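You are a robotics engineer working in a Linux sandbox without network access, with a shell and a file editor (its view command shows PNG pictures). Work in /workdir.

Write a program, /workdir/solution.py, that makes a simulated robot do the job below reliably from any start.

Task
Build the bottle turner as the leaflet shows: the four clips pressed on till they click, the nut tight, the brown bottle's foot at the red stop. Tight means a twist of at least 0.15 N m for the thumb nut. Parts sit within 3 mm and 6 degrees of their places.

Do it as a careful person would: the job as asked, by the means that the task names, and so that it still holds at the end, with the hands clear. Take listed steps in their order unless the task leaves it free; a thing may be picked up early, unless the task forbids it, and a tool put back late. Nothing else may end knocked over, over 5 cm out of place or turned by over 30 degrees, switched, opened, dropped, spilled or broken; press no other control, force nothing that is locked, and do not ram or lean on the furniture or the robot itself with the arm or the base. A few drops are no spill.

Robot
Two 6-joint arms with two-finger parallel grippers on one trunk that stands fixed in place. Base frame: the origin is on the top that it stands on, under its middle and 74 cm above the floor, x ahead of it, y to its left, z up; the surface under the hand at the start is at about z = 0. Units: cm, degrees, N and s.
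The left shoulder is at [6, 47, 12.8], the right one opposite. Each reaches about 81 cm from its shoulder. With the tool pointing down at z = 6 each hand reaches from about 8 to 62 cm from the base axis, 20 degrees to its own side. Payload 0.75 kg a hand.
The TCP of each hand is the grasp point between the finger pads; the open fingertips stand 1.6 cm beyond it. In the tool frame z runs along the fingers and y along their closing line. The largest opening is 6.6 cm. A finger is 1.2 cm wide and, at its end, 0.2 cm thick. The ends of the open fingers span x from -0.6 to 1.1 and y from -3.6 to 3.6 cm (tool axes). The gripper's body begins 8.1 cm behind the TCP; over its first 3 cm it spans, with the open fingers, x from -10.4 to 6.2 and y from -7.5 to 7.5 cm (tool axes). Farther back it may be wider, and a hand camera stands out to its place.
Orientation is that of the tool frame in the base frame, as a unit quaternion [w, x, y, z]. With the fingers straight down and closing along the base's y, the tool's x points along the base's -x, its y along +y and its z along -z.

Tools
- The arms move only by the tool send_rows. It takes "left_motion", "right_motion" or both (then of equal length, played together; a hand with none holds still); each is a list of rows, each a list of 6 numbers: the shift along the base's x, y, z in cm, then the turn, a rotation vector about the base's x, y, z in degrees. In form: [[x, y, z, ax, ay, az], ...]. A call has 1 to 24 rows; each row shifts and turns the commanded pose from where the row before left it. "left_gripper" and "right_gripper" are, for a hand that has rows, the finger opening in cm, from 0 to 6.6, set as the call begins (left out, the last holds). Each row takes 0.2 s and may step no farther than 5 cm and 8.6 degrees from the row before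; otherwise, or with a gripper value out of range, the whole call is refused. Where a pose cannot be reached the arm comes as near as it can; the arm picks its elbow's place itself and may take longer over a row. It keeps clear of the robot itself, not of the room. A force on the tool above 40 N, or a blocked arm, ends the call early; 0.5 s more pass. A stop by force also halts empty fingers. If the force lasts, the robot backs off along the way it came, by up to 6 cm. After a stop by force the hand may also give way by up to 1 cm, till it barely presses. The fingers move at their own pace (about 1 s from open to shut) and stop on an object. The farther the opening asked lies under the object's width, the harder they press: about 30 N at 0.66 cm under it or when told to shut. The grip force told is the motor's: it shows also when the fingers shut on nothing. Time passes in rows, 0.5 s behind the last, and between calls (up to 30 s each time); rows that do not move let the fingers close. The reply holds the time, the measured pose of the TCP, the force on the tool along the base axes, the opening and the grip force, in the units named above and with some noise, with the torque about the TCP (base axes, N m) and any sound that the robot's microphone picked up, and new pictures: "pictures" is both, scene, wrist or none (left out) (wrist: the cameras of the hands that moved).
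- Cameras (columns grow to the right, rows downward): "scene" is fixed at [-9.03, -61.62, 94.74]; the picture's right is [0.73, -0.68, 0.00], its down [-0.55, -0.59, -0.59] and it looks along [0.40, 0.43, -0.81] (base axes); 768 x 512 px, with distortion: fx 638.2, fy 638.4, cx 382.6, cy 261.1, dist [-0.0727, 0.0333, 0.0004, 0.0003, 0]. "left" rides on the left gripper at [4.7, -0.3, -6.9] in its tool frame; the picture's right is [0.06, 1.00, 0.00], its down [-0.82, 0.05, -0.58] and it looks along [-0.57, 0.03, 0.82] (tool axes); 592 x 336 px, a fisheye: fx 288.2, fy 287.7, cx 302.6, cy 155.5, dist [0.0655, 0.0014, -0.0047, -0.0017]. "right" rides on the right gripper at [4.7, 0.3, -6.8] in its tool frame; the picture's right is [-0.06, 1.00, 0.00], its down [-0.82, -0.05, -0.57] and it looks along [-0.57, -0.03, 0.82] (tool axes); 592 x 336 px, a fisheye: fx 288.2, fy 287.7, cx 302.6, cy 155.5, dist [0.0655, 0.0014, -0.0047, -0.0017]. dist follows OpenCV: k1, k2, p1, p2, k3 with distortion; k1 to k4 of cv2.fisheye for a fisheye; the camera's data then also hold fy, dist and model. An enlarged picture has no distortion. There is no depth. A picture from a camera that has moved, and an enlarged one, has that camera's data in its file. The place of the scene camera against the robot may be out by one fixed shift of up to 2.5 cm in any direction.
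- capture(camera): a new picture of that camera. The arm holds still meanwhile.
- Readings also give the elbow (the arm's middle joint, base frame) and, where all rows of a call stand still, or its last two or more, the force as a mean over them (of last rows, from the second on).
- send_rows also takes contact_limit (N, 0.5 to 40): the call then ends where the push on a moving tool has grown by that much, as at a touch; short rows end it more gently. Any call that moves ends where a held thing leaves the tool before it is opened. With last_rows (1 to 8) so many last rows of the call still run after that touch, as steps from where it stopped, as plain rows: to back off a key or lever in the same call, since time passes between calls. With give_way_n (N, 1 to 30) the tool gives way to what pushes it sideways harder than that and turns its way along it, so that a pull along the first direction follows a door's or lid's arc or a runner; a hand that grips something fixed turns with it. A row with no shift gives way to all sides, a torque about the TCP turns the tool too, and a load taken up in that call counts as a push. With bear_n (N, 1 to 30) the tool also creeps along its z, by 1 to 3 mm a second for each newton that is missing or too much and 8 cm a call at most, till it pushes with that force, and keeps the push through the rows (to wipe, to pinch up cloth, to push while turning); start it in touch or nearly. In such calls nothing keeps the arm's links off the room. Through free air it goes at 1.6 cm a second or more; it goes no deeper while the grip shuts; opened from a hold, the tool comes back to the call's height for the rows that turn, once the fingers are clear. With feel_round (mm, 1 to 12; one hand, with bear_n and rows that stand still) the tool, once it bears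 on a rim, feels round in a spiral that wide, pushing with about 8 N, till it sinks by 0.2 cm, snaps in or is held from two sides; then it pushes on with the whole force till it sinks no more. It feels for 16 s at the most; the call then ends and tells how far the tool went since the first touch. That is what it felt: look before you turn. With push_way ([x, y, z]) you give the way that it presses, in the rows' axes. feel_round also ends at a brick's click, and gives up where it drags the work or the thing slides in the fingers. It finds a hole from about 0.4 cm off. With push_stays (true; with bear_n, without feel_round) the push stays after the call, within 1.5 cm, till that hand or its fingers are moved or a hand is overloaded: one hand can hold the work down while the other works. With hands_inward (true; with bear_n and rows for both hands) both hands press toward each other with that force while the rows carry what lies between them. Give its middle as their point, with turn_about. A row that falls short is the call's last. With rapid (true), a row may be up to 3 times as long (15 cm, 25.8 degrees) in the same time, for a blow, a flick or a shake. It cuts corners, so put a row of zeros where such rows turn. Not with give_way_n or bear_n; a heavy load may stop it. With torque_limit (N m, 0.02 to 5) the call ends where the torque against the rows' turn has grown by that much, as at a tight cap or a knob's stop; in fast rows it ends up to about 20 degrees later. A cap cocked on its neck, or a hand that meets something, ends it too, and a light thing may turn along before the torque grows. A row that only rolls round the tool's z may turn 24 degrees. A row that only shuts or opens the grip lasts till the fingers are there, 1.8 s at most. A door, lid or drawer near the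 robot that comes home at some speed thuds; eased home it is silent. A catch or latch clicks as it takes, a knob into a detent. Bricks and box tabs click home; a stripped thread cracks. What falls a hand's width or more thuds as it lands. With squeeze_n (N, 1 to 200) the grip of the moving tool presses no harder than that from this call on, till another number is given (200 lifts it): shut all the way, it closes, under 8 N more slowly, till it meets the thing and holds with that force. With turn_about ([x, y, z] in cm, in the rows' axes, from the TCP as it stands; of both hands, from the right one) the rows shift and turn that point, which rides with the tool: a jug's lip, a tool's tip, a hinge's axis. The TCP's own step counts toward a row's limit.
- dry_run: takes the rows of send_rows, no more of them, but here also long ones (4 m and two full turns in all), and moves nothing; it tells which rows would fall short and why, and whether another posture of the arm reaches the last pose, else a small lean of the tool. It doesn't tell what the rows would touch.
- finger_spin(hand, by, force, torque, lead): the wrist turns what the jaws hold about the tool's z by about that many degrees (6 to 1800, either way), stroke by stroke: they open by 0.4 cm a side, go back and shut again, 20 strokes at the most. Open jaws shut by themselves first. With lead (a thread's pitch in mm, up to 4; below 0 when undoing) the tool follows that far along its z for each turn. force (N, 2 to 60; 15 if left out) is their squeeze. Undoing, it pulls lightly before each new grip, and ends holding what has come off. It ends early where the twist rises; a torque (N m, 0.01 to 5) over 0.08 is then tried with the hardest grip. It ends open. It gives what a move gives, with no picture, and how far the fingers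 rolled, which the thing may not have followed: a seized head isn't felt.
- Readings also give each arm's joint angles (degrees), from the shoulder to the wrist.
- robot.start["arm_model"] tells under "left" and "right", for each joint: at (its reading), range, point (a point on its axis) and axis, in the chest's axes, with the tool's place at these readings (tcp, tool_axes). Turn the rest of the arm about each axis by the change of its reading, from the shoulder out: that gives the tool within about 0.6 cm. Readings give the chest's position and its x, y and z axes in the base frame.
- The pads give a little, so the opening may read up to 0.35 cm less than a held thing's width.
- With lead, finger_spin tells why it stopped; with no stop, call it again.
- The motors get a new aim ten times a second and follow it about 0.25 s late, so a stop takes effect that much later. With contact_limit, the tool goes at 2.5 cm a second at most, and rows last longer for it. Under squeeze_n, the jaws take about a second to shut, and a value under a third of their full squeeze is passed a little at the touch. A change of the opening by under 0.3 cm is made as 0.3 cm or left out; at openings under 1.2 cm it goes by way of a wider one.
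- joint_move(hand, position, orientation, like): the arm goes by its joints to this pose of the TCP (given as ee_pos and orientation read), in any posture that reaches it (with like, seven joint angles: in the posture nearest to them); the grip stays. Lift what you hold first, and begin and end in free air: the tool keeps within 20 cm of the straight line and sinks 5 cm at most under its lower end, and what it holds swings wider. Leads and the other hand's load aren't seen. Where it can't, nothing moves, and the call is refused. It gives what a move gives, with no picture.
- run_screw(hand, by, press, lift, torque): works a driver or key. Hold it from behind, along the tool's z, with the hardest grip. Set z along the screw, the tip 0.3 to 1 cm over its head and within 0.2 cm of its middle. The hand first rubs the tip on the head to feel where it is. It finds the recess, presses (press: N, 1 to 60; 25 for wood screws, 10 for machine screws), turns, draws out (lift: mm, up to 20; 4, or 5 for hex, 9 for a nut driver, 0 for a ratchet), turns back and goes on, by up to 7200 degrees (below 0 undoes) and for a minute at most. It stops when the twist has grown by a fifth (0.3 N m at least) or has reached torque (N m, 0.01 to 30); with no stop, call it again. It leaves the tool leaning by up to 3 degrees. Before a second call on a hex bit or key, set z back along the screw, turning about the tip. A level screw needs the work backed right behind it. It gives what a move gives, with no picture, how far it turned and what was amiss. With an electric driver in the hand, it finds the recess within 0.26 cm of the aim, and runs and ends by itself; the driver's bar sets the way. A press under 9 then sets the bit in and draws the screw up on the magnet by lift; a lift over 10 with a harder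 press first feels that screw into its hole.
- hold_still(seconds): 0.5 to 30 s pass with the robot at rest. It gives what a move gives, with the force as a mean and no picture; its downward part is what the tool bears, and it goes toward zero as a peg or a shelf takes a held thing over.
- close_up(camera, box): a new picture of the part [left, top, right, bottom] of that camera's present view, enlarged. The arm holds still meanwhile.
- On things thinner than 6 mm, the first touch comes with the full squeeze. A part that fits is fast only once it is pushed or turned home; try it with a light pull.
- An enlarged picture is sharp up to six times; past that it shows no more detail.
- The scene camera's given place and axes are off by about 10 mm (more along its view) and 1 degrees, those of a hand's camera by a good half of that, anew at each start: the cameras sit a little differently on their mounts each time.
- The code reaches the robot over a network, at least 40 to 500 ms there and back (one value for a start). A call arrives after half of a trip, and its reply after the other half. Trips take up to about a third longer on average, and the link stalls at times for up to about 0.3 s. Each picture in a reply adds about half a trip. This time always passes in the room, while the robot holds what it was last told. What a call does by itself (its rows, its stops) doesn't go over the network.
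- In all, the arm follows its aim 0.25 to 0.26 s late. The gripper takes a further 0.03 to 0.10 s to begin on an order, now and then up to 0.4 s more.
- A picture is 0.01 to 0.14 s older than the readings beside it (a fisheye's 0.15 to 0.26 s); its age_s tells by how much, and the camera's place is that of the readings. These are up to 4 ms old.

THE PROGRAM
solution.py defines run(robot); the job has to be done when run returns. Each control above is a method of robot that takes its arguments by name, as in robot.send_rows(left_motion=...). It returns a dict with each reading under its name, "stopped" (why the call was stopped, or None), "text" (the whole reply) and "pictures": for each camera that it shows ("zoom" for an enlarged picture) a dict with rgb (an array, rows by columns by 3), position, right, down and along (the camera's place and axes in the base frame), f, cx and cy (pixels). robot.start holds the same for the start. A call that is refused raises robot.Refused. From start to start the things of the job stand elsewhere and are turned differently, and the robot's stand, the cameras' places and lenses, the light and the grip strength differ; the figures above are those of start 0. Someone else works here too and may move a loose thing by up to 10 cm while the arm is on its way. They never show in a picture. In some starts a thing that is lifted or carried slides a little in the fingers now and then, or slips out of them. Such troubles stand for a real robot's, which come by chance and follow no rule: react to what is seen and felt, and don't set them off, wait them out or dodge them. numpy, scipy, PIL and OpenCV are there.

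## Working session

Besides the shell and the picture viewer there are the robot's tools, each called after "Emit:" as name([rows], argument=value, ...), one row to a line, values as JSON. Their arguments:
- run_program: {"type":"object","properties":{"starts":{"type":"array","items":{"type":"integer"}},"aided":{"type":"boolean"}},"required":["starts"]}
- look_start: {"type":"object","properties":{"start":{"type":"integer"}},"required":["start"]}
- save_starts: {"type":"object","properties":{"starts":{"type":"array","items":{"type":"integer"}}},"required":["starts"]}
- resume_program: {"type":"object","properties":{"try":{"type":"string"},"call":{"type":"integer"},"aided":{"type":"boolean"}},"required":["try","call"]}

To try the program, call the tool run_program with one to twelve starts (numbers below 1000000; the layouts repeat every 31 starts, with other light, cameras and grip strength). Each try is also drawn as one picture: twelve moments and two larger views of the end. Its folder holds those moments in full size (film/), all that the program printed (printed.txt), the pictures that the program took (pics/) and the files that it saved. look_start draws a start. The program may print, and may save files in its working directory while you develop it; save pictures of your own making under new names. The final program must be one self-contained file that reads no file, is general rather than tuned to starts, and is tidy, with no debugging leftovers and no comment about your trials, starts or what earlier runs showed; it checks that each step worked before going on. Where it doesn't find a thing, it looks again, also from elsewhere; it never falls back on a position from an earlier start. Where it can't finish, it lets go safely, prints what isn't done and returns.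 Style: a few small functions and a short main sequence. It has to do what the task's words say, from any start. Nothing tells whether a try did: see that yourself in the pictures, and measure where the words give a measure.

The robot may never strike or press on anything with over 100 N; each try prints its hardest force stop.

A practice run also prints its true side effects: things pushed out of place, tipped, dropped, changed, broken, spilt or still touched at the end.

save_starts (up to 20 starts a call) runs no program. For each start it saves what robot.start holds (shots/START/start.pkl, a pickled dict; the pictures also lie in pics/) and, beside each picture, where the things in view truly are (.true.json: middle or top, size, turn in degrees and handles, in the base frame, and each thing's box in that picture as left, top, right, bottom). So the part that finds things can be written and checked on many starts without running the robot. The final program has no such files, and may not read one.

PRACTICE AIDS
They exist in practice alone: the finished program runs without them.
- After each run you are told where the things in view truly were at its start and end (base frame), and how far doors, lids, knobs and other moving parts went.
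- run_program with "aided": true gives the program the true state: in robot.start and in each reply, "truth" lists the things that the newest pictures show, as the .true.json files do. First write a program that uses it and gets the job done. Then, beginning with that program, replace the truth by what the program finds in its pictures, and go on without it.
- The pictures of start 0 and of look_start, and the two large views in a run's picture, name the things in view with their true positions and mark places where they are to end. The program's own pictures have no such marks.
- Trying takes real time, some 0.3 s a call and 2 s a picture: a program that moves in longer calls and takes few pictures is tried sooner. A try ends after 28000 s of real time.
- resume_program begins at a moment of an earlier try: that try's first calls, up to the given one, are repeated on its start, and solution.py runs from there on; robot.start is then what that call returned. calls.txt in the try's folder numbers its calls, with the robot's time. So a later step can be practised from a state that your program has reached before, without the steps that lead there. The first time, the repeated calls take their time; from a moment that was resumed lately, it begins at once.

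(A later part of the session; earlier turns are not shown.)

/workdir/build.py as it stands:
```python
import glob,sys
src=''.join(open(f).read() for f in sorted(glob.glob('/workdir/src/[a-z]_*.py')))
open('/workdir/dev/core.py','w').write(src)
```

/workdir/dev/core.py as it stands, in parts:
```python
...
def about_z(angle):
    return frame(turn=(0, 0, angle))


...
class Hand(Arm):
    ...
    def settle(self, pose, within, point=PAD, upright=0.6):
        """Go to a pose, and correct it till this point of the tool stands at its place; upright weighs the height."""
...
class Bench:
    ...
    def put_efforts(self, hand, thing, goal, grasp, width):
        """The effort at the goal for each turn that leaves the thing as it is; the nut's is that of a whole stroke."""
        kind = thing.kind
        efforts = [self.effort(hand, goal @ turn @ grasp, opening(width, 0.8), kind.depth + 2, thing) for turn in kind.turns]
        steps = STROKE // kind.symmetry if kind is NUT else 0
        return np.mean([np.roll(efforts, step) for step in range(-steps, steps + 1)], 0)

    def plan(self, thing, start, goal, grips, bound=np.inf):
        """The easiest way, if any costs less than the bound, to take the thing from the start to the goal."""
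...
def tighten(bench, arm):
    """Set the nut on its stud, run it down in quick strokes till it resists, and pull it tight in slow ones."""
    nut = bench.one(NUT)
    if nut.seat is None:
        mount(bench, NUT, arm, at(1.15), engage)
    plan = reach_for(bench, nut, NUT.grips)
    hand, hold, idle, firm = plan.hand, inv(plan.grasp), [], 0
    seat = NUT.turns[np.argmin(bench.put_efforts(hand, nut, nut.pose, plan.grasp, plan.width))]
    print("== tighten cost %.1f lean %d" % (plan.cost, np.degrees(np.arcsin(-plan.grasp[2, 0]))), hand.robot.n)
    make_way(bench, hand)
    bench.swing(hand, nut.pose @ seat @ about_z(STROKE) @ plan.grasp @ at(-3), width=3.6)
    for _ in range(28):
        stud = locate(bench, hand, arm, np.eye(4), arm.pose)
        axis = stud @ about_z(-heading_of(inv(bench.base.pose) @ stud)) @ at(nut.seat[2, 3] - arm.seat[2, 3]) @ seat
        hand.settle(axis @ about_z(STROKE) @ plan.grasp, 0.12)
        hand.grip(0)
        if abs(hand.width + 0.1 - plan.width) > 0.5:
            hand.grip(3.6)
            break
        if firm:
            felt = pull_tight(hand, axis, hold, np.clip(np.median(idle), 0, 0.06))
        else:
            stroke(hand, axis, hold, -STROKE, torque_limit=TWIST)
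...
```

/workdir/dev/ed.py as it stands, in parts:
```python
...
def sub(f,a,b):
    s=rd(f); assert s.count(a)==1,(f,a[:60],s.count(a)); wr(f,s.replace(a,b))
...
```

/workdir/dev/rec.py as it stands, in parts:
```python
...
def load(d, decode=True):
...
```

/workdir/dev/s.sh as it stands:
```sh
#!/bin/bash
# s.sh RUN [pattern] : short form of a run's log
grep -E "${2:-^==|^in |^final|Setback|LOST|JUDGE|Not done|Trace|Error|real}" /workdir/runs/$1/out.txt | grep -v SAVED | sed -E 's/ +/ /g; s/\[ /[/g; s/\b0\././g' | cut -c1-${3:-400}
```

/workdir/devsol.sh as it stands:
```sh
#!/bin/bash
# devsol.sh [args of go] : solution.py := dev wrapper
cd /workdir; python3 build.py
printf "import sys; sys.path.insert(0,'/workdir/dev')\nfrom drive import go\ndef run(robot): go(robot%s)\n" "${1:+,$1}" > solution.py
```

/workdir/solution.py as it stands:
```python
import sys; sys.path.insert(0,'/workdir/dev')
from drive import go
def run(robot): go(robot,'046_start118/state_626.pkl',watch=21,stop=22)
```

```bash
cd /workdir; grep -n "^PAD" src/*.py; for d in runs/036_* runs/038_* runs/046_* runs/049_*; do f=$d/out.txt; [ -f $f ] || continue; echo "$(basename $d) $(grep '== tighten' $f | tail -1 | cut -c12-30) | $(grep JUDGE $f | grep -o ' arm [^;]*' ) | $(grep JUDGE $f | grep -o 'hopp [^;]*')"; done
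```

```text
src/d_arm.py:7:PAD = np.array([0.28, 0, 1.1])  # the point near the fingertips that grips
036_start25 cost 1.6 lean 36 70 |  arm -1,-3,-1 y-3 t1 !! | hopp -2,-4,-1 t1 !!
036_start4 cost 0.8 lean 18 10 |  arm -0,-1,0 y-2 t1 | hopp -2,-0,-1 t1
036_start42 cost 0.1 lean 0 688 |  arm -2,-2,-1 y-2 t1 | hopp -2,-1,-1 t1
036_start5 cost 0.1 lean 6 778 |  arm -1,-1,-1 y-1 t1 | hopp -1,-1,-1 t1
036_start52 cost 0.2 lean 12 68 |  arm -1,-1,-1 y0 t1 | hopp -2,-2,-1 t1
036_start9  |  arm 363,-137,-128 y14 t0 !! | hopp 333,-11,-109 t0 !!
038_start62 cost 0.1 lean 0 644 |  arm -1,-2,-1 y-2 t1 | hopp -1,-2,-1 t1
038_start70 cost 0.8 lean 24 64 |  arm -1,-3,-1 y-2 t1 | hopp -1,-3,-1 t1 !!
038_start72 cost 0.7 lean 24 72 |  arm -0,-3,-1 y-1 t1 !! | hopp -1,-3,-1 t1
038_start74 cost 0.6 lean 18 71 |  arm -0,-2,-1 y-1 t1 | hopp -1,-1,-1 t1
038_start76  |  arm 250,27,-128 y-5 t0 !! | hopp 325,230,-109 t0 !!
038_start77 cost 0.1 lean 6 726 |  arm -0,-2,-1 y-1 t1 | hopp -0,-2,-1 t1
038_start79  |  arm 0,-3,-4 y0 t7 !! | hopp 374,14,-109 t0 !!
038_start80 cost 0.8 lean 24 68 |  arm 1,-3,-4 y0 t7 !! | hopp 345,-82,-109 t0 !!
038_start82 cost 0.5 lean 18 65 |  arm -1,-3,-1 y-2 t1 !! | hopp -1,-3,-1 t1 !!
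038_start84 cost 0.6 lean 18 73 |  arm -0,-2,-1 y-1 t1 | hopp -1,-3,-1 t1
038_start86 cost 0.2 lean 12 60 |  arm -0,-1,-1 y-1 t1 | hopp -1,-2,-1 t1
038_start88 cost 0.5 lean 18 69 |  arm -0,-2,-1 y0 t1 | hopp -0,-3,-1 t1 !!
046_start112 cost 0.3 lean 12 79 |  arm -0,-2,-1 y-2 t1 | hopp -1,-1,-1 t1
046_start113 cost 0.5 lean 18 64 |  arm -1,-2,-1 y-1 t1 | hopp -1,-1,-1 t1
046_start114 cost 0.2 lean 12 63 |  arm -1,-2,-1 y-1 t1 | hopp -2,-2,-1 t1
046_start115 cost 0.6 lean 18 71 |  arm -0,-2,-1 y-2 t1 | hopp -2,-3,-1 t1 !!
046_start116 cost 0.2 lean 6 680 |  arm -1,-2,-1 y-2 t1 | hopp -2,-2,-1 t1
046_start117 cost 0.2 lean 12 66 |  arm -2,-1,-1 y-3 t1 | hopp -3,-2,-1 t1 !!
046_start118 cost 1.6 lean 36 67 |  arm 1,-3,-1 y0 t1 !! | hopp 1,-4,-1 t1 !!
046_start119 cost 0.5 lean 18 67 |  arm -1,-2,-1 y-1 t1 | hopp -1,-2,-1 t1
046_start120 cost 0.2 lean 12 64 |  arm -0,-2,-1 y-1 t1 | hopp -1,-2,-1 t1
046_start121 cost 0.6 lean 18 67 |  arm -0,-2,-1 y-1 t1 | hopp -1,-3,-1 t1
046_start122 cost 0.2 lean 12 75 |  arm -0,-2,-1 y-1 t1 | hopp -0,-3,-1 t1 !!
046_start123 cost 0.8 lean 24 66 |  arm 0,-2,-1 y-1 t1 | hopp 0,-2,-1 t1
049_start124 cost 0.1 lean 0 718 |  arm -1,-2,-1 y-2 t1 | hopp -2,-2,-1 t1 !!
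049_start125 cost 0.4 lean 18 64 |  arm -1,-1,-1 y-1 t1 | hopp -0,-1,-1 t1
049_start126 cost 0.1 lean 6 681 |  arm -0,-3,-1 y-1 t1 !! | hopp -1,-2,-1 t1
049_start127 cost 0.1 lean 6 650 |  arm -0,-2,-1 y-1 t1 | hopp -1,-1,-1 t1
049_start128 cost 0.5 lean 18 72 |  arm -0,-2,-1 y-1 t1 | hopp -2,-2,-1 t1
049_start129 cost 0.1 lean 6 759 |  arm -0,-1,-1 y-1 t1 | hopp -0,-1,-1 t1
049_start130 cost 0.2 lean 12 68 |  arm -0,-2,-1 y-1 t1 | hopp -1,-2,-1 t1
049_start131 cost 0.1 lean 6 713 |  arm -0,-1,-1 y-1 t1 | hopp -0,-1,-1 t1
049_start132 cost 1.1 lean 29 67 |  arm 0,-3,-1 y-1 t1 !! | hopp -1,-2,-1 t1
049_start133 cost 0.7 lean 18 71 |  arm -1,-2,-1 y-1 t1 | hopp -1,-2,-1 t1
049_start134 cost 0.6 lean 18 66 |  arm -0,-2,-1 y-1 t1 | hopp -1,-3,-1 t1
049_start135 cost 0.1 lean 0 699 |  arm -2,-2,-1 y-2 t1 | hopp -2,-2,-1 t1 !!
```

```bash
cd /workdir; cat src/d_arm.py src/h_survey.py src/e_find.py
```

```text
# ---------------------------------------------------------------- the arms


GIVE = np.array([0.8, 0.24, 0.23, 1.4, 1.5, 3])  # how many degrees each joint gives under 1 N m
PAD = np.array([0.28, 0, 1.1])  # the point near the fingertips that grips


class Setback(Exception):
    """Something went wrong that a new look and a new try may mend."""


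def pointing(place, heading=0, lean=0):
    """A tool pose that points down, then leans its wrist back from the heading, toward its camera."""
    return frame(place) @ about_z(heading) @ about_y(180 - lean)


def drag(joints):
    """By how many degrees each joint sags under its command, and by how many friction holds it back."""
    _, upper, elbow, twist, bend, _ = np.radians(joints)
    fore = upper + elbow
    weight = 0.92 * np.sin(upper) + 0.6 * np.sin(fore)
    sag = [0, 1.3 * weight, 0.37 * np.sin(fore), -0.5 * np.sin(twist) * np.sin(bend) * np.sin(fore),
           0.6 * (np.cos(twist) * np.cos(bend) * np.sin(fore) + np.sin(bend) * np.cos(fore)), 0]
    return np.array(sag), np.array([0.18, 0.5 + 0.55 * abs(weight), 0.45, 0.2, 0.2, 0.2])


class Arm:
    """One arm's kinematics, and moves that allow for the friction and sag of its joints."""

    def __init__(self, robot, side):
        self.robot, self.side = robot, side
        model = robot.start["arm_model"][side]
        chain = np.array([model["point"][k] for k in (1, 3, 5)] + [model["tcp"]])
        self.shoulder = chain[0] + robot.start["chest position"]
        self.links = np.linalg.norm(np.diff(chain, axis=0), axis=1)
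        self.heard = ""
        self.note(robot.start)
        self.limits = np.delete(model["range"], 2, 0).T
        self.limits[:, 1:3] += self.joints[1:3] - np.array(model["at"])[[1, 3]]
        self.command, self.command_known = moved(self.reading, (0, 0, 1)), False
        self.lag = np.zeros((6, 2))  # what drag() misses: a part that is steady and one that goes with the direction
        self.doubt = np.tile(np.diag([0.15, 0.1]) ** 2, (6, 1, 1))

    def forward(self, joints):
        """The poses of the elbow, the wrist and the tool."""
        waist, shoulder, elbow, twist, bend, roll = joints
        upper, fore, hand = (frame((0, 0, length)) for length in self.links)
        at_elbow = frame(self.shoulder) @ about_z(waist) @ about_y(shoulder) @ upper @ about_y(elbow)
        return at_elbow, at_elbow @ fore, at_elbow @ fore @ about_z(twist) @ about_y(bend) @ about_z(roll) @ hand

    def inverse(self, pose, straightest=0):
        """Joint angles for a tool pose; beyond its reach the elbow is left at its straightest."""
        upper, fore, hand = self.links
        wrist = pose[:3, 3] - hand * pose[:3, 2] - self.shoulder
        elbow = np.arccos(np.clip((wrist @ wrist - upper ** 2 - fore ** 2) / (2 * upper * fore),
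                                  -1, np.cos(np.radians(straightest))))
        shoulder = (np.arctan2(np.hypot(*wrist[:2]), wrist[2])
                    - np.arctan2(fore * np.sin(elbow), upper + fore * np.cos(elbow)))
        waist, shoulder, elbow = np.degrees([np.arctan2(wrist[1], wrist[0]), shoulder, elbow])
        rest = (about_z(waist) @ about_y(shoulder + elbow)).T @ pose
        return np.r_[waist, shoulder, elbow, np.degrees([np.arctan2(rest[1, 2], rest[0, 2]),
                                                         np.arccos(np.clip(rest[2, 2], -1, 1)),
                                                         np.arctan2(rest[2, 1], -rest[2, 0])])]

    def note(self, reply):
        self.reply = reply
        self.reading = frame(reply[self.side + "_ee_pos"])
        self.reading[:3, :3] = Rotation.from_quat(np.roll(reply[self.side + "_orientation"], -1)).as_matrix()
        self.joints = self.inverse(self.reading)
        self.width = reply[self.side + "_gripper_width"]
        self.listen(reply)

    def listen(self, reply):
        self.heard += " ".join(line for line in reply["text"].splitlines() if "heard" in line)

    def slack(self):
        """The command that holds the arm where it is."""
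        return self.forward(self.joints - drag(self.joints)[0])[2]

    def yielding(self, joints, push):
        """How far the joints give when the fingertips bear down with this force."""
        heights = [apply(self.forward(joints + step)[2], PAD)[2] for step in np.eye(7, 6) * 0.01]
        return GIVE * push * np.degrees(heights[6] - np.array(heights[:6]))

    def send(self, rows, width=None, **options):
        if width is not None:
            options[self.side + "_gripper"] = float(width)
        for first in range(0, len(rows), 24):
            motion = np.round(rows[first:first + 24], 3).tolist()
            self.note(self.robot.send_rows(**{self.side + "_motion": motion}, **options))
            for row in motion:
                self.command = moved(self.command, row[:3], row[3:])
            if self.reply["stopped"]:
                self.command, self.command_known = self.slack(), False
                return

    def pin_command(self):
        """In free air, make the commanded pose a known one again."""
        pose = self.slack()
        orientation = np.roll(Rotation.from_matrix(pose[:3, :3]).as_quat(), 1)
        with suppress(self.robot.Refused):
            self.note(self.robot.joint_move(hand=self.side, position=pose[:3, 3].tolist(), orientation=orientation.tolist(),
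                                            like=self.reply[self.side + "_joint angles"]))
            self.command, self.command_known = pose, True

    def follow(self, path, free=True, push=0, **options):
        """Go through joint angles, each commanded ahead by the lag expected for its direction; end with a short push down."""
        aims, rows, command, last, way = [], [], self.command, self.joints, np.zeros(6)
        travel = abs(path[-1] - self.joints).max()
        self.lag[:, 0] *= 0.6 if travel > 20 else 1
        for joints in path:
            way, last = np.where(abs(joints - last) > 0.04, np.sign(joints - last), way), joints
            sag, friction = drag(joints)
            aims.append(joints - sag + self.lag[:, 0] + way * (friction + self.lag[:, 1]))
        if push:
            aims[-1:] = aims[-1] + np.outer([1, 1, 1, 1, 0.5], self.yielding(last, push))
        for aim in aims:
            step = gap(command, self.forward(aim)[2])
            count = int(max(np.linalg.norm(step[:3]) / 4.9, np.linalg.norm(step[3:]) / 8.5)) + 1
            rows += [step / count] * count
            command = moved(command, step[:3], step[3:])
        self.send(rows, **options)
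        self.doubt += np.diag([0.08 + 0.003 * min(travel, 30), 0.01]) ** 2
        if free and self.command_known and not self.reply["stopped"]:
            self.learn(way, (last - self.joints).clip(-1, 1))

    def learn(self, way, short):
        for k in np.flatnonzero(way):
            mix = np.array([1, way[k]])
            gain = self.doubt[k] @ mix / (mix @ self.doubt[k] @ mix + 0.1 ** 2)
            self.lag[k] = (self.lag[k] + gain * short[k]).clip(-0.8, 0.8)
            self.doubt[k] -= np.outer(gain, mix @ self.doubt[k])


# ---------------------------------------------------------------- the survey


FAINT, CLEAR = 0.42, 0.58  # scores of a fit that may be, and of one that surely is, the thing looked for
# x, y, z, heading and lean of the left hand where it looks for things; the right hand's are their mirror image
OUTLOOKS = [(24, 28, 28, -20, -20), (37, 33, 26, 0, 15), (28, 22, 26, 25, -15), (30, 44, 26, -50, -10), (24, 10, 26, -30, -15),
            (40, 20, 24, 10, 10), (38, 50, 24, 0, 10)]
BASE_OUTLOOKS = [(26, 8, 26, -10, 5), (22, 2, 22, 20, 20), (33, 14, 22, -65, 15), (24, 0, 30, 0, 0), (28, -8, 28, -20, 15),
                 (26, 18, 30, -40, 0)]


def levelled(pose, kind):
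    """The pose that a thing of this kind has when it rests there."""
    def upright(rest):
        link = pose @ inv(rest)
        return frame((*link[:2, 3], 0), (0, 0, heading_of(link))) @ rest
    return min(map(upright, kind.rests), key=lambda each: np.linalg.norm(gap(each, pose) * [1, 1, 1, 0.05, 0.05, 0.05]))


def sight(picture, thing, covers, shift, turn, blur=0.4):
    """Fit a thing near where it is thought to be; blur is the doubt in the camera's pose."""
    cov = (spread(thing.pose, frame(thing.pose[:3, 3]), (shift, shift, 0.05), (0.2, 0.2, turn))
           + spread(thing.pose, picture.pose, 0.4 * blur, blur))
    return fit(picture, thing.kind.shape, thing.pose, cov, covers)


def outlook(hand, x, y, z, heading, lean):
    return pointing((x, hand.sign * y, z), hand.sign * heading, lean)


def calibrate(bench, views):
    """Fit the offsets of all joints, and the base's place, to views of the base."""
    def misses(x):
        base, found = frame((x[0], x[1], 0), (0, 0, x[2])), [x[3:] / np.tile([1, 0.6, 0.5, 2.5, 1, 1.7], 2)]
        for hand, joints, tool in views:
            offsets = x[3:9] if hand.sign > 0 else x[9:]
            found.append(gap(hand.forward(joints + offsets)[2], base @ tool) / np.repeat([0.12, 0.25], 3))
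        return np.concatenate(found)

    start = np.r_[gap(np.eye(4), bench.base.pose)[[0, 1, 5]], np.zeros(12)]
    x = least_squares(misses, start, loss="soft_l1", f_scale=2).x
    print("calib", x.round(2), np.abs(misses(x)[12:]).reshape(-1, 6).max(1).round(1))
    bench.base.pose = frame((x[0], x[1], 0), (0, 0, x[2]))
    bench.hands[0].offsets, bench.hands[1].offsets = x[3:9], x[9:]


def park(bench, hand):
    bench.swing(hand, outlook(hand, 32, 39, 25, -15, 0))


def make_way(bench, hand):
    """Park the other hand, unless it already stands high on its own side."""
    for other in bench.hands:
        if other is not hand and (other.sign * other.pose[1, 3] < 27 or other.pose[2, 3] < 22):
            park(bench, other)


def base_sightings(bench, hand, blur):
    """Look for the base from one outlook after another; gives each picture that shows it, and its pose there."""
    for view in BASE_OUTLOOKS:
        shift = (0, 0, 0) if bench.base.pose is None else bench.base.pose[:3, 3] - [33, 0, 0]
        bench.swing(hand, moved(outlook(hand, *view), shift))
        picture = hand.look()
        found = max(candidates(picture, BASE, picture.fingers, blur, 3, bench.fitted()),
                    key=lambda each: each.share * (each.seen > 300), default=None)
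        print("base?", hand.side, found and (round(found.share, 2), round(found.seen), gap(np.eye(4), found.pose)))
        if found and found.share > 0.7 and found.seen > 300:
            yield picture, found.pose


def survey_base(bench):
    """Find the base and the leaflet behind it, and calibrate both arms on the base."""
    views, leaflets = [], []
    for hand in bench.hands:
        bench.swing(hand, outlook(hand, *OUTLOOKS[0]))
    for hand in bench.hands:
        hand.look()
        for picture, base in islice(base_sightings(bench, hand, 2.5), 3):
            views.append((hand, hand.joints, inv(base) @ hand.pose))
            guess = frame((51.5, base[1, 3], 0))
            leaflet = fit(picture, LEAFLET.shape, guess, spread(guess, guess, (2.5, 4, 0.5), (1, 2, 5)), picture.fingers)
            leaflets.append((leaflet.score * leaflet.whole, inv(base) @ leaflet.pose))
            if bench.base.pose is None:
                bench.base.pose, bench.easel.pose = levelled(base, BASE), guess
        park(bench, hand)
    if len({view[0] for view in views}) < 2:
        raise Setback("the base isn't found")
    calibrate(bench, views)
    bench.easel.pose = levelled(bench.base.pose @ max(leaflets, key=lambda each: each[0])[1], EASEL)
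    print("leaflet", [round(each[0], 2) for each in leaflets], gap(np.eye(4), bench.easel.pose))


def scan(bench, picture, kind):
    """Enter the loose things of this kind that the picture shows."""
    things = bench.loose(kind)
    covers = picture.fingers + [each for each in bench.shapes(*things) if not kind.support or each[0] is not kind.support.shape]
    for found in candidates(picture, kind, covers, 0.5, len(things) + 2, fallen=any(thing.fallen for thing in things)):
        score = found.score * min(1, 0.35 + found.whole) - 0.03 * (not is_upright(found.pose))
        points = apply(found.pose, kind.shape.points[::7])
        twins = [thing for thing in things if thing.pose is not None and kind.shape.distance(apply(inv(thing.pose), points)).min() < 0]
        thing = min(twins or things, key=lambda each: each.score)
        if score > max(thing.score, FAINT):
            thing.pose, thing.score = levelled(found.pose, kind), score
    for thing in things:
        if kind.support and thing.pose is not None and is_ready(thing):
            thing.home = thing.pose


def table_edge(picture, start):
    """How far to the left of this y the picture shows the grey table top, and so no wall."""
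    for y in np.arange(start, 80, 0.5):
        line = np.linspace([20, y, 0], [60, y, 0], 40)
        line = line[picture.shows(line, picture.fingers)]
        if len(line) < 6 or np.median(sample(picture.likeness("grey"), picture.project(line))) < 0.5:
            return y
    return 80


def overlook(hand, point, distance):
    """A tool pose from which the hand's camera sees the table round this point."""
    heading = np.degrees(np.arctan2(*(point - hand.shoulder)[1::-1]))
    poses = {lean: pointing((*point[:2], 0), heading, lean) @ at(-distance) for lean in range(-20, 61, 10)}
    return poses[min(poses, key=lambda lean: hand.strain(hand.solve(poses[lean])) + ((lean + 10) / 40) ** 2)]


def search(bench, kinds):
    """Look where lost things last were, then from one outlook after another, till all are clearly seen."""
    views = []
    for thing in bench.loose(*kinds):
        if thing.pose is None and thing.last_place is not None:
            hand = min(bench.hands, key=lambda each: np.linalg.norm(each.shoulder - thing.last_place))
            views += [(hand, overlook(hand, thing.last_place, distance)) for distance in (20, 28)]
    views += [(hand, outlook(hand, *view)) for view in OUTLOOKS for hand in bench.hands]
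    for hand, pose in views:
        if bench.risk(hand, hand.solve(pose)) >= 20:
            continue
        make_way(bench, hand)
        bench.swing(hand, pose, width=OPEN)
        picture = hand.look()
        bench.left_wall = max(bench.left_wall, table_edge(picture, bench.left_wall - 2) - 1.5)
        for kind in kinds:
            if any(thing.score < 0.75 for thing in bench.loose(kind)):
                scan(bench, picture, kind)
        print("scan", hand.side, bench.left_wall, [round(thing.score * 100) for thing in bench.loose(*kinds)])
        if all(thing.score > CLEAR for thing in bench.loose(*kinds)):
            return


def find_base(bench):
    """Look for the base anew, with a hand that is free, and note if it has moved."""
    hand = min(bench.hands, key=lambda each: 100 * bool(each.load) + abs(each.pose[1, 3]))
    make_way(bench, hand)
    for _, base in islice(base_sightings(bench, hand, 0.5), 1):
        if np.linalg.norm(gap(bench.base.pose, base) * [1, 1, 0, 0, 0, 0.25]) > 0.6:
            bench.shift_base(levelled(base, BASE))
    park(bench, hand)


# ---------------------------------------------------------------- finding things


def colour_cast(data):
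    """The camera's tint on the grey table: the commonest tint that is near grey."""
    red, green, blue = cv2.split(np.log(cv2.GaussianBlur(np.asarray(data["rgb"], np.float32), (0, 0), 2) + 6))
    tints = np.dstack([red - green, blue - green])[:len(green) // 2][green[:len(green) // 2] > 4.3]
    cast = np.median(tints[tints[:, 0] - tints[:, 1] < np.percentile(tints[:, 0] - tints[:, 1], 60)], 0)
    for _ in range(3):
        cast = np.median(tints[np.linalg.norm(tints - cast, axis=1) < 0.08], 0)
    return cast


def candidates(picture, kind, covers, blur, count, riders=(), fallen=False):
    """Fits of the kind at the likely places of a picture; blur is the doubt in the camera's pose, riders sit on the thing."""
    for rest in kind.rests[:None if fallen else 1]:
        points = apply(rest, kind.shape.points[np.isin(kind.shape.colour, [kind.colour, "lit " + kind.colour])])
        low, high = np.percentile(points, [1, 99], axis=0)
        size, middle = high - low, (high + low) / 2
        heights = middle[2] + (np.linspace(-0.25, 0.4, 4) * size[2] if size[2] > 2 * max(size[:2]) else np.zeros(1))
        for x, y, heading in places(picture, kind.colour, size[:2], heights, covers, count):
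            step, doubt = (180, 4) if max(size[:2]) > 4 else (45, 14)
            guesses = [frame((x, y, 0)) @ about_z(heading + turn) @ frame(-middle * [1, 1, 0]) @ rest
                       for turn in range(0, kind.symmetry if is_upright(rest) else 360, step)]
            fits = []
            for guess in guesses:
                cov = spread(guess, frame(guess[:3, 3]), (0.5, 0.5, 0.1), (0.1, 0.1, doubt))
                own = [(kind.support.shape, guess)] if kind.support and rest is kind.rests[0] else []
                own += [(rider.kind.shape, guess @ rider.seat) for rider in riders]
                fits.append(fit(picture, kind.shape, guess, cov + spread(guess, picture.pose, 0.2 * blur, blur), covers + own))
            yield max(fits, key=lambda found: found.score)
```

View /workdir/start0/pics/000_scene.png

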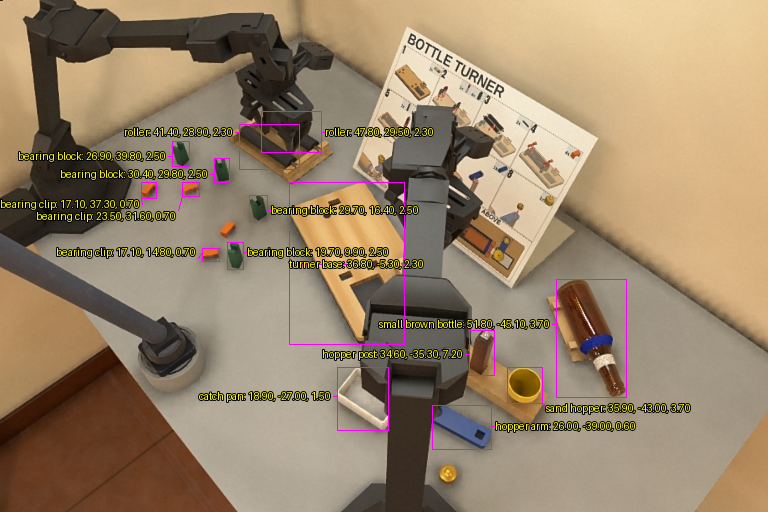

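```bash
cd /workdir; ls runs/049_start135 | head -20; cat runs/049_start135/printed.txt | tail -30 | cut -c1-400; ls shots/0 shots/0/pics; python3 -c "
import json
d=json.load(open('shots/0/pics/000_scene.true.json'))
print(type(d)); print(json.dumps(d)[:1500])"
```

```text
calls.txt
film
film.png
fits.pkl
log.pkl
out.txt
pics
printed.txt
solution.py
state_0.pkl
state_108.pkl
state_138.pkl
state_170.pkl
state_203.pkl
state_238.pkl
state_277.pkl
state_31.pkl
state_315.pkl
state_328.pkl
state_352.pkl
shots/0:
pics
start.pkl

shots/0/pics:
000_left.json
000_left.png
000_left.true.json
000_right.json
000_right.png
000_right.true.json
000_scene.json
000_scene.png
000_scene.true.json
<class 'dict'>
{"time_s": 0.0, "things": [{"name": "turner base", "centre": [36.8, -5.3, 2.3], "size": [32.0, 16.0, 4.6], "yaw": -107.0, "tilt": 0, "foot_top_z": [0.0, 4.6], "box": [289, 182, 404, 344]}, {"name": "bearing block", "centre": [26.9, 39.8, 2.5], "size": [1.4, 2.2, 5.0], "yaw": -71.0, "tilt": 0, "foot_top_z": [0.0, 5.0], "box": [172, 141, 189, 166]}, {"name": "bearing block", "centre": [30.4, 29.8, 2.5], "size": [1.4, 2.2, 5.0], "yaw": -123.0, "tilt": 0, "foot_top_z": [0.0, 5.0], "box": [214, 158, 229, 182]}, {"name": "bearing block", "centre": [19.7, 9.9, 2.5], "size": [1.4, 2.2, 5.0], "yaw": -57.0, "tilt": 0, "foot_top_z": [0.0, 5.0], "box": [227, 242, 243, 269]}, {"name": "bearing block", "centre": [29.7, 16.4, 2.5], "size": [1.4, 2.2, 5.0], "yaw": -88.0, "tilt": 0, "foot_top_z": [0.0, 5.0], "box": [249, 195, 267, 221]}, {"name": "roller", "centre": [41.4, 28.9, 2.3], "size": [18.2, 2.8, 2.8], "yaw": -85.0, "tilt": 11, "foot_top_z": [0.7, 3.9], "box": [239, 124, 299, 169]}, {"name": "roller", "centre": [47.8, 29.5, 2.3], "size": [18.2, 2.8, 2.8], "yaw": -85.0, "tilt": 11, "foot_top_z":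 [0.7, 3.9], "box": [261, 111, 321, 152]}, {"name": "small brown bottle", "centre": [51.8, -45.1, 3.7], "size": [20.0, 5.8, 5.8], "yaw": -122.0, "tilt": 0, "foot_top_z": [0.8, 6.7], "box": [556, 279, 626, 397]}, {"name": "stop peg", "centre": [33.5, -28.7, 4.7], "size": [1.8, 1.8, 8.4], "yaw": 99.0, "tilt": 0, "foot_top_z": [0.5, 8.9]}, {"name": "hopper post", "centre": [34.6, -35.3, 7.2], "size
```

```bash
cd /workdir/dev; cat ed.py; python3 - <<'E'
from ed import *
sub('i_work','''    hand, hold, idle, firm = plan.hand, inv(plan.grasp), [], 0
''','''    grasp = at(0.25 * abs(plan.grasp[2, 0])) @ plan.grasp  # a leaning fingertip reaches lower
    hand, hold, idle, firm = plan.hand, inv(grasp), [], 0
''')
sub('i_work',"bench.put_efforts(hand, nut, nut.pose, plan.grasp, plan.width)","bench.put_efforts(hand, nut, nut.pose, grasp, plan.width)")
sub('i_work',"about_z(STROKE) @ plan.grasp @ at(-3)","about_z(STROKE) @ grasp @ at(-3)")
sub('i_work',"hand.settle(axis @ about_z(STROKE) @ plan.grasp, 0.12)","hand.settle(axis @ about_z(STROKE) @ grasp, 0.12)")
E
cd ..; ./devsol.sh; cat solution.py; cat dev/b.sh
```

```text
def _p(f): return '/workdir/src/'+f+('' if f.endswith('.py') else '.py')
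def rd(f): return open(_p(f)).read()
def wr(f,s): open(_p(f),'w').write(s)
def sub(f,a,b):
    s=rd(f); assert s.count(a)==1,(f,a[:60],s.count(a)); wr(f,s.replace(a,b))
def fn(f,name,new):
    """replace a top-level function or a method by new text"""
    import re
    s=rd(f); m=re.search(r'^( *)(def|class) %s\b'%name,s,re.M); assert m,name; ind=m.group(1)
    e=re.search(r'\n+(?=^ {0,%d}\S)'%len(ind),s[m.end():],re.M); end=m.end()+e.start() if e else len(s.rstrip('\n'))
    wr(f,s[:m.start()]+new.strip('\n')+s[end:] if new else s[:m.start()]+s[end:].lstrip('\n'))
import sys; sys.path.insert(0,'/workdir/dev')
from drive import go
def run(robot): go(robot)
#!/bin/bash
# b.sh NNN : summary of a batch
for d in /workdir/runs/$1_start*; do echo "--- ${d##*/} $(grep -c '^== take' $d/out.txt) takes, $(grep -h 'square up' $d/out.txt | cut -c12-18)"; /workdir/dev/s.sh ${d##*/} "^== (DROP|set)|Setback|LOST|JUDGE|Not done|Trace|Error" 600 | grep -v "slipped out" | sed -E 's/(bloc|roll|bott|peg|pan|post|clip) [-0-9][^;!]*(; |$)//g; s/stopped in row.*//'| uniq -c | sed -E 's/^ +1 //' | cut -c1-200; done
```

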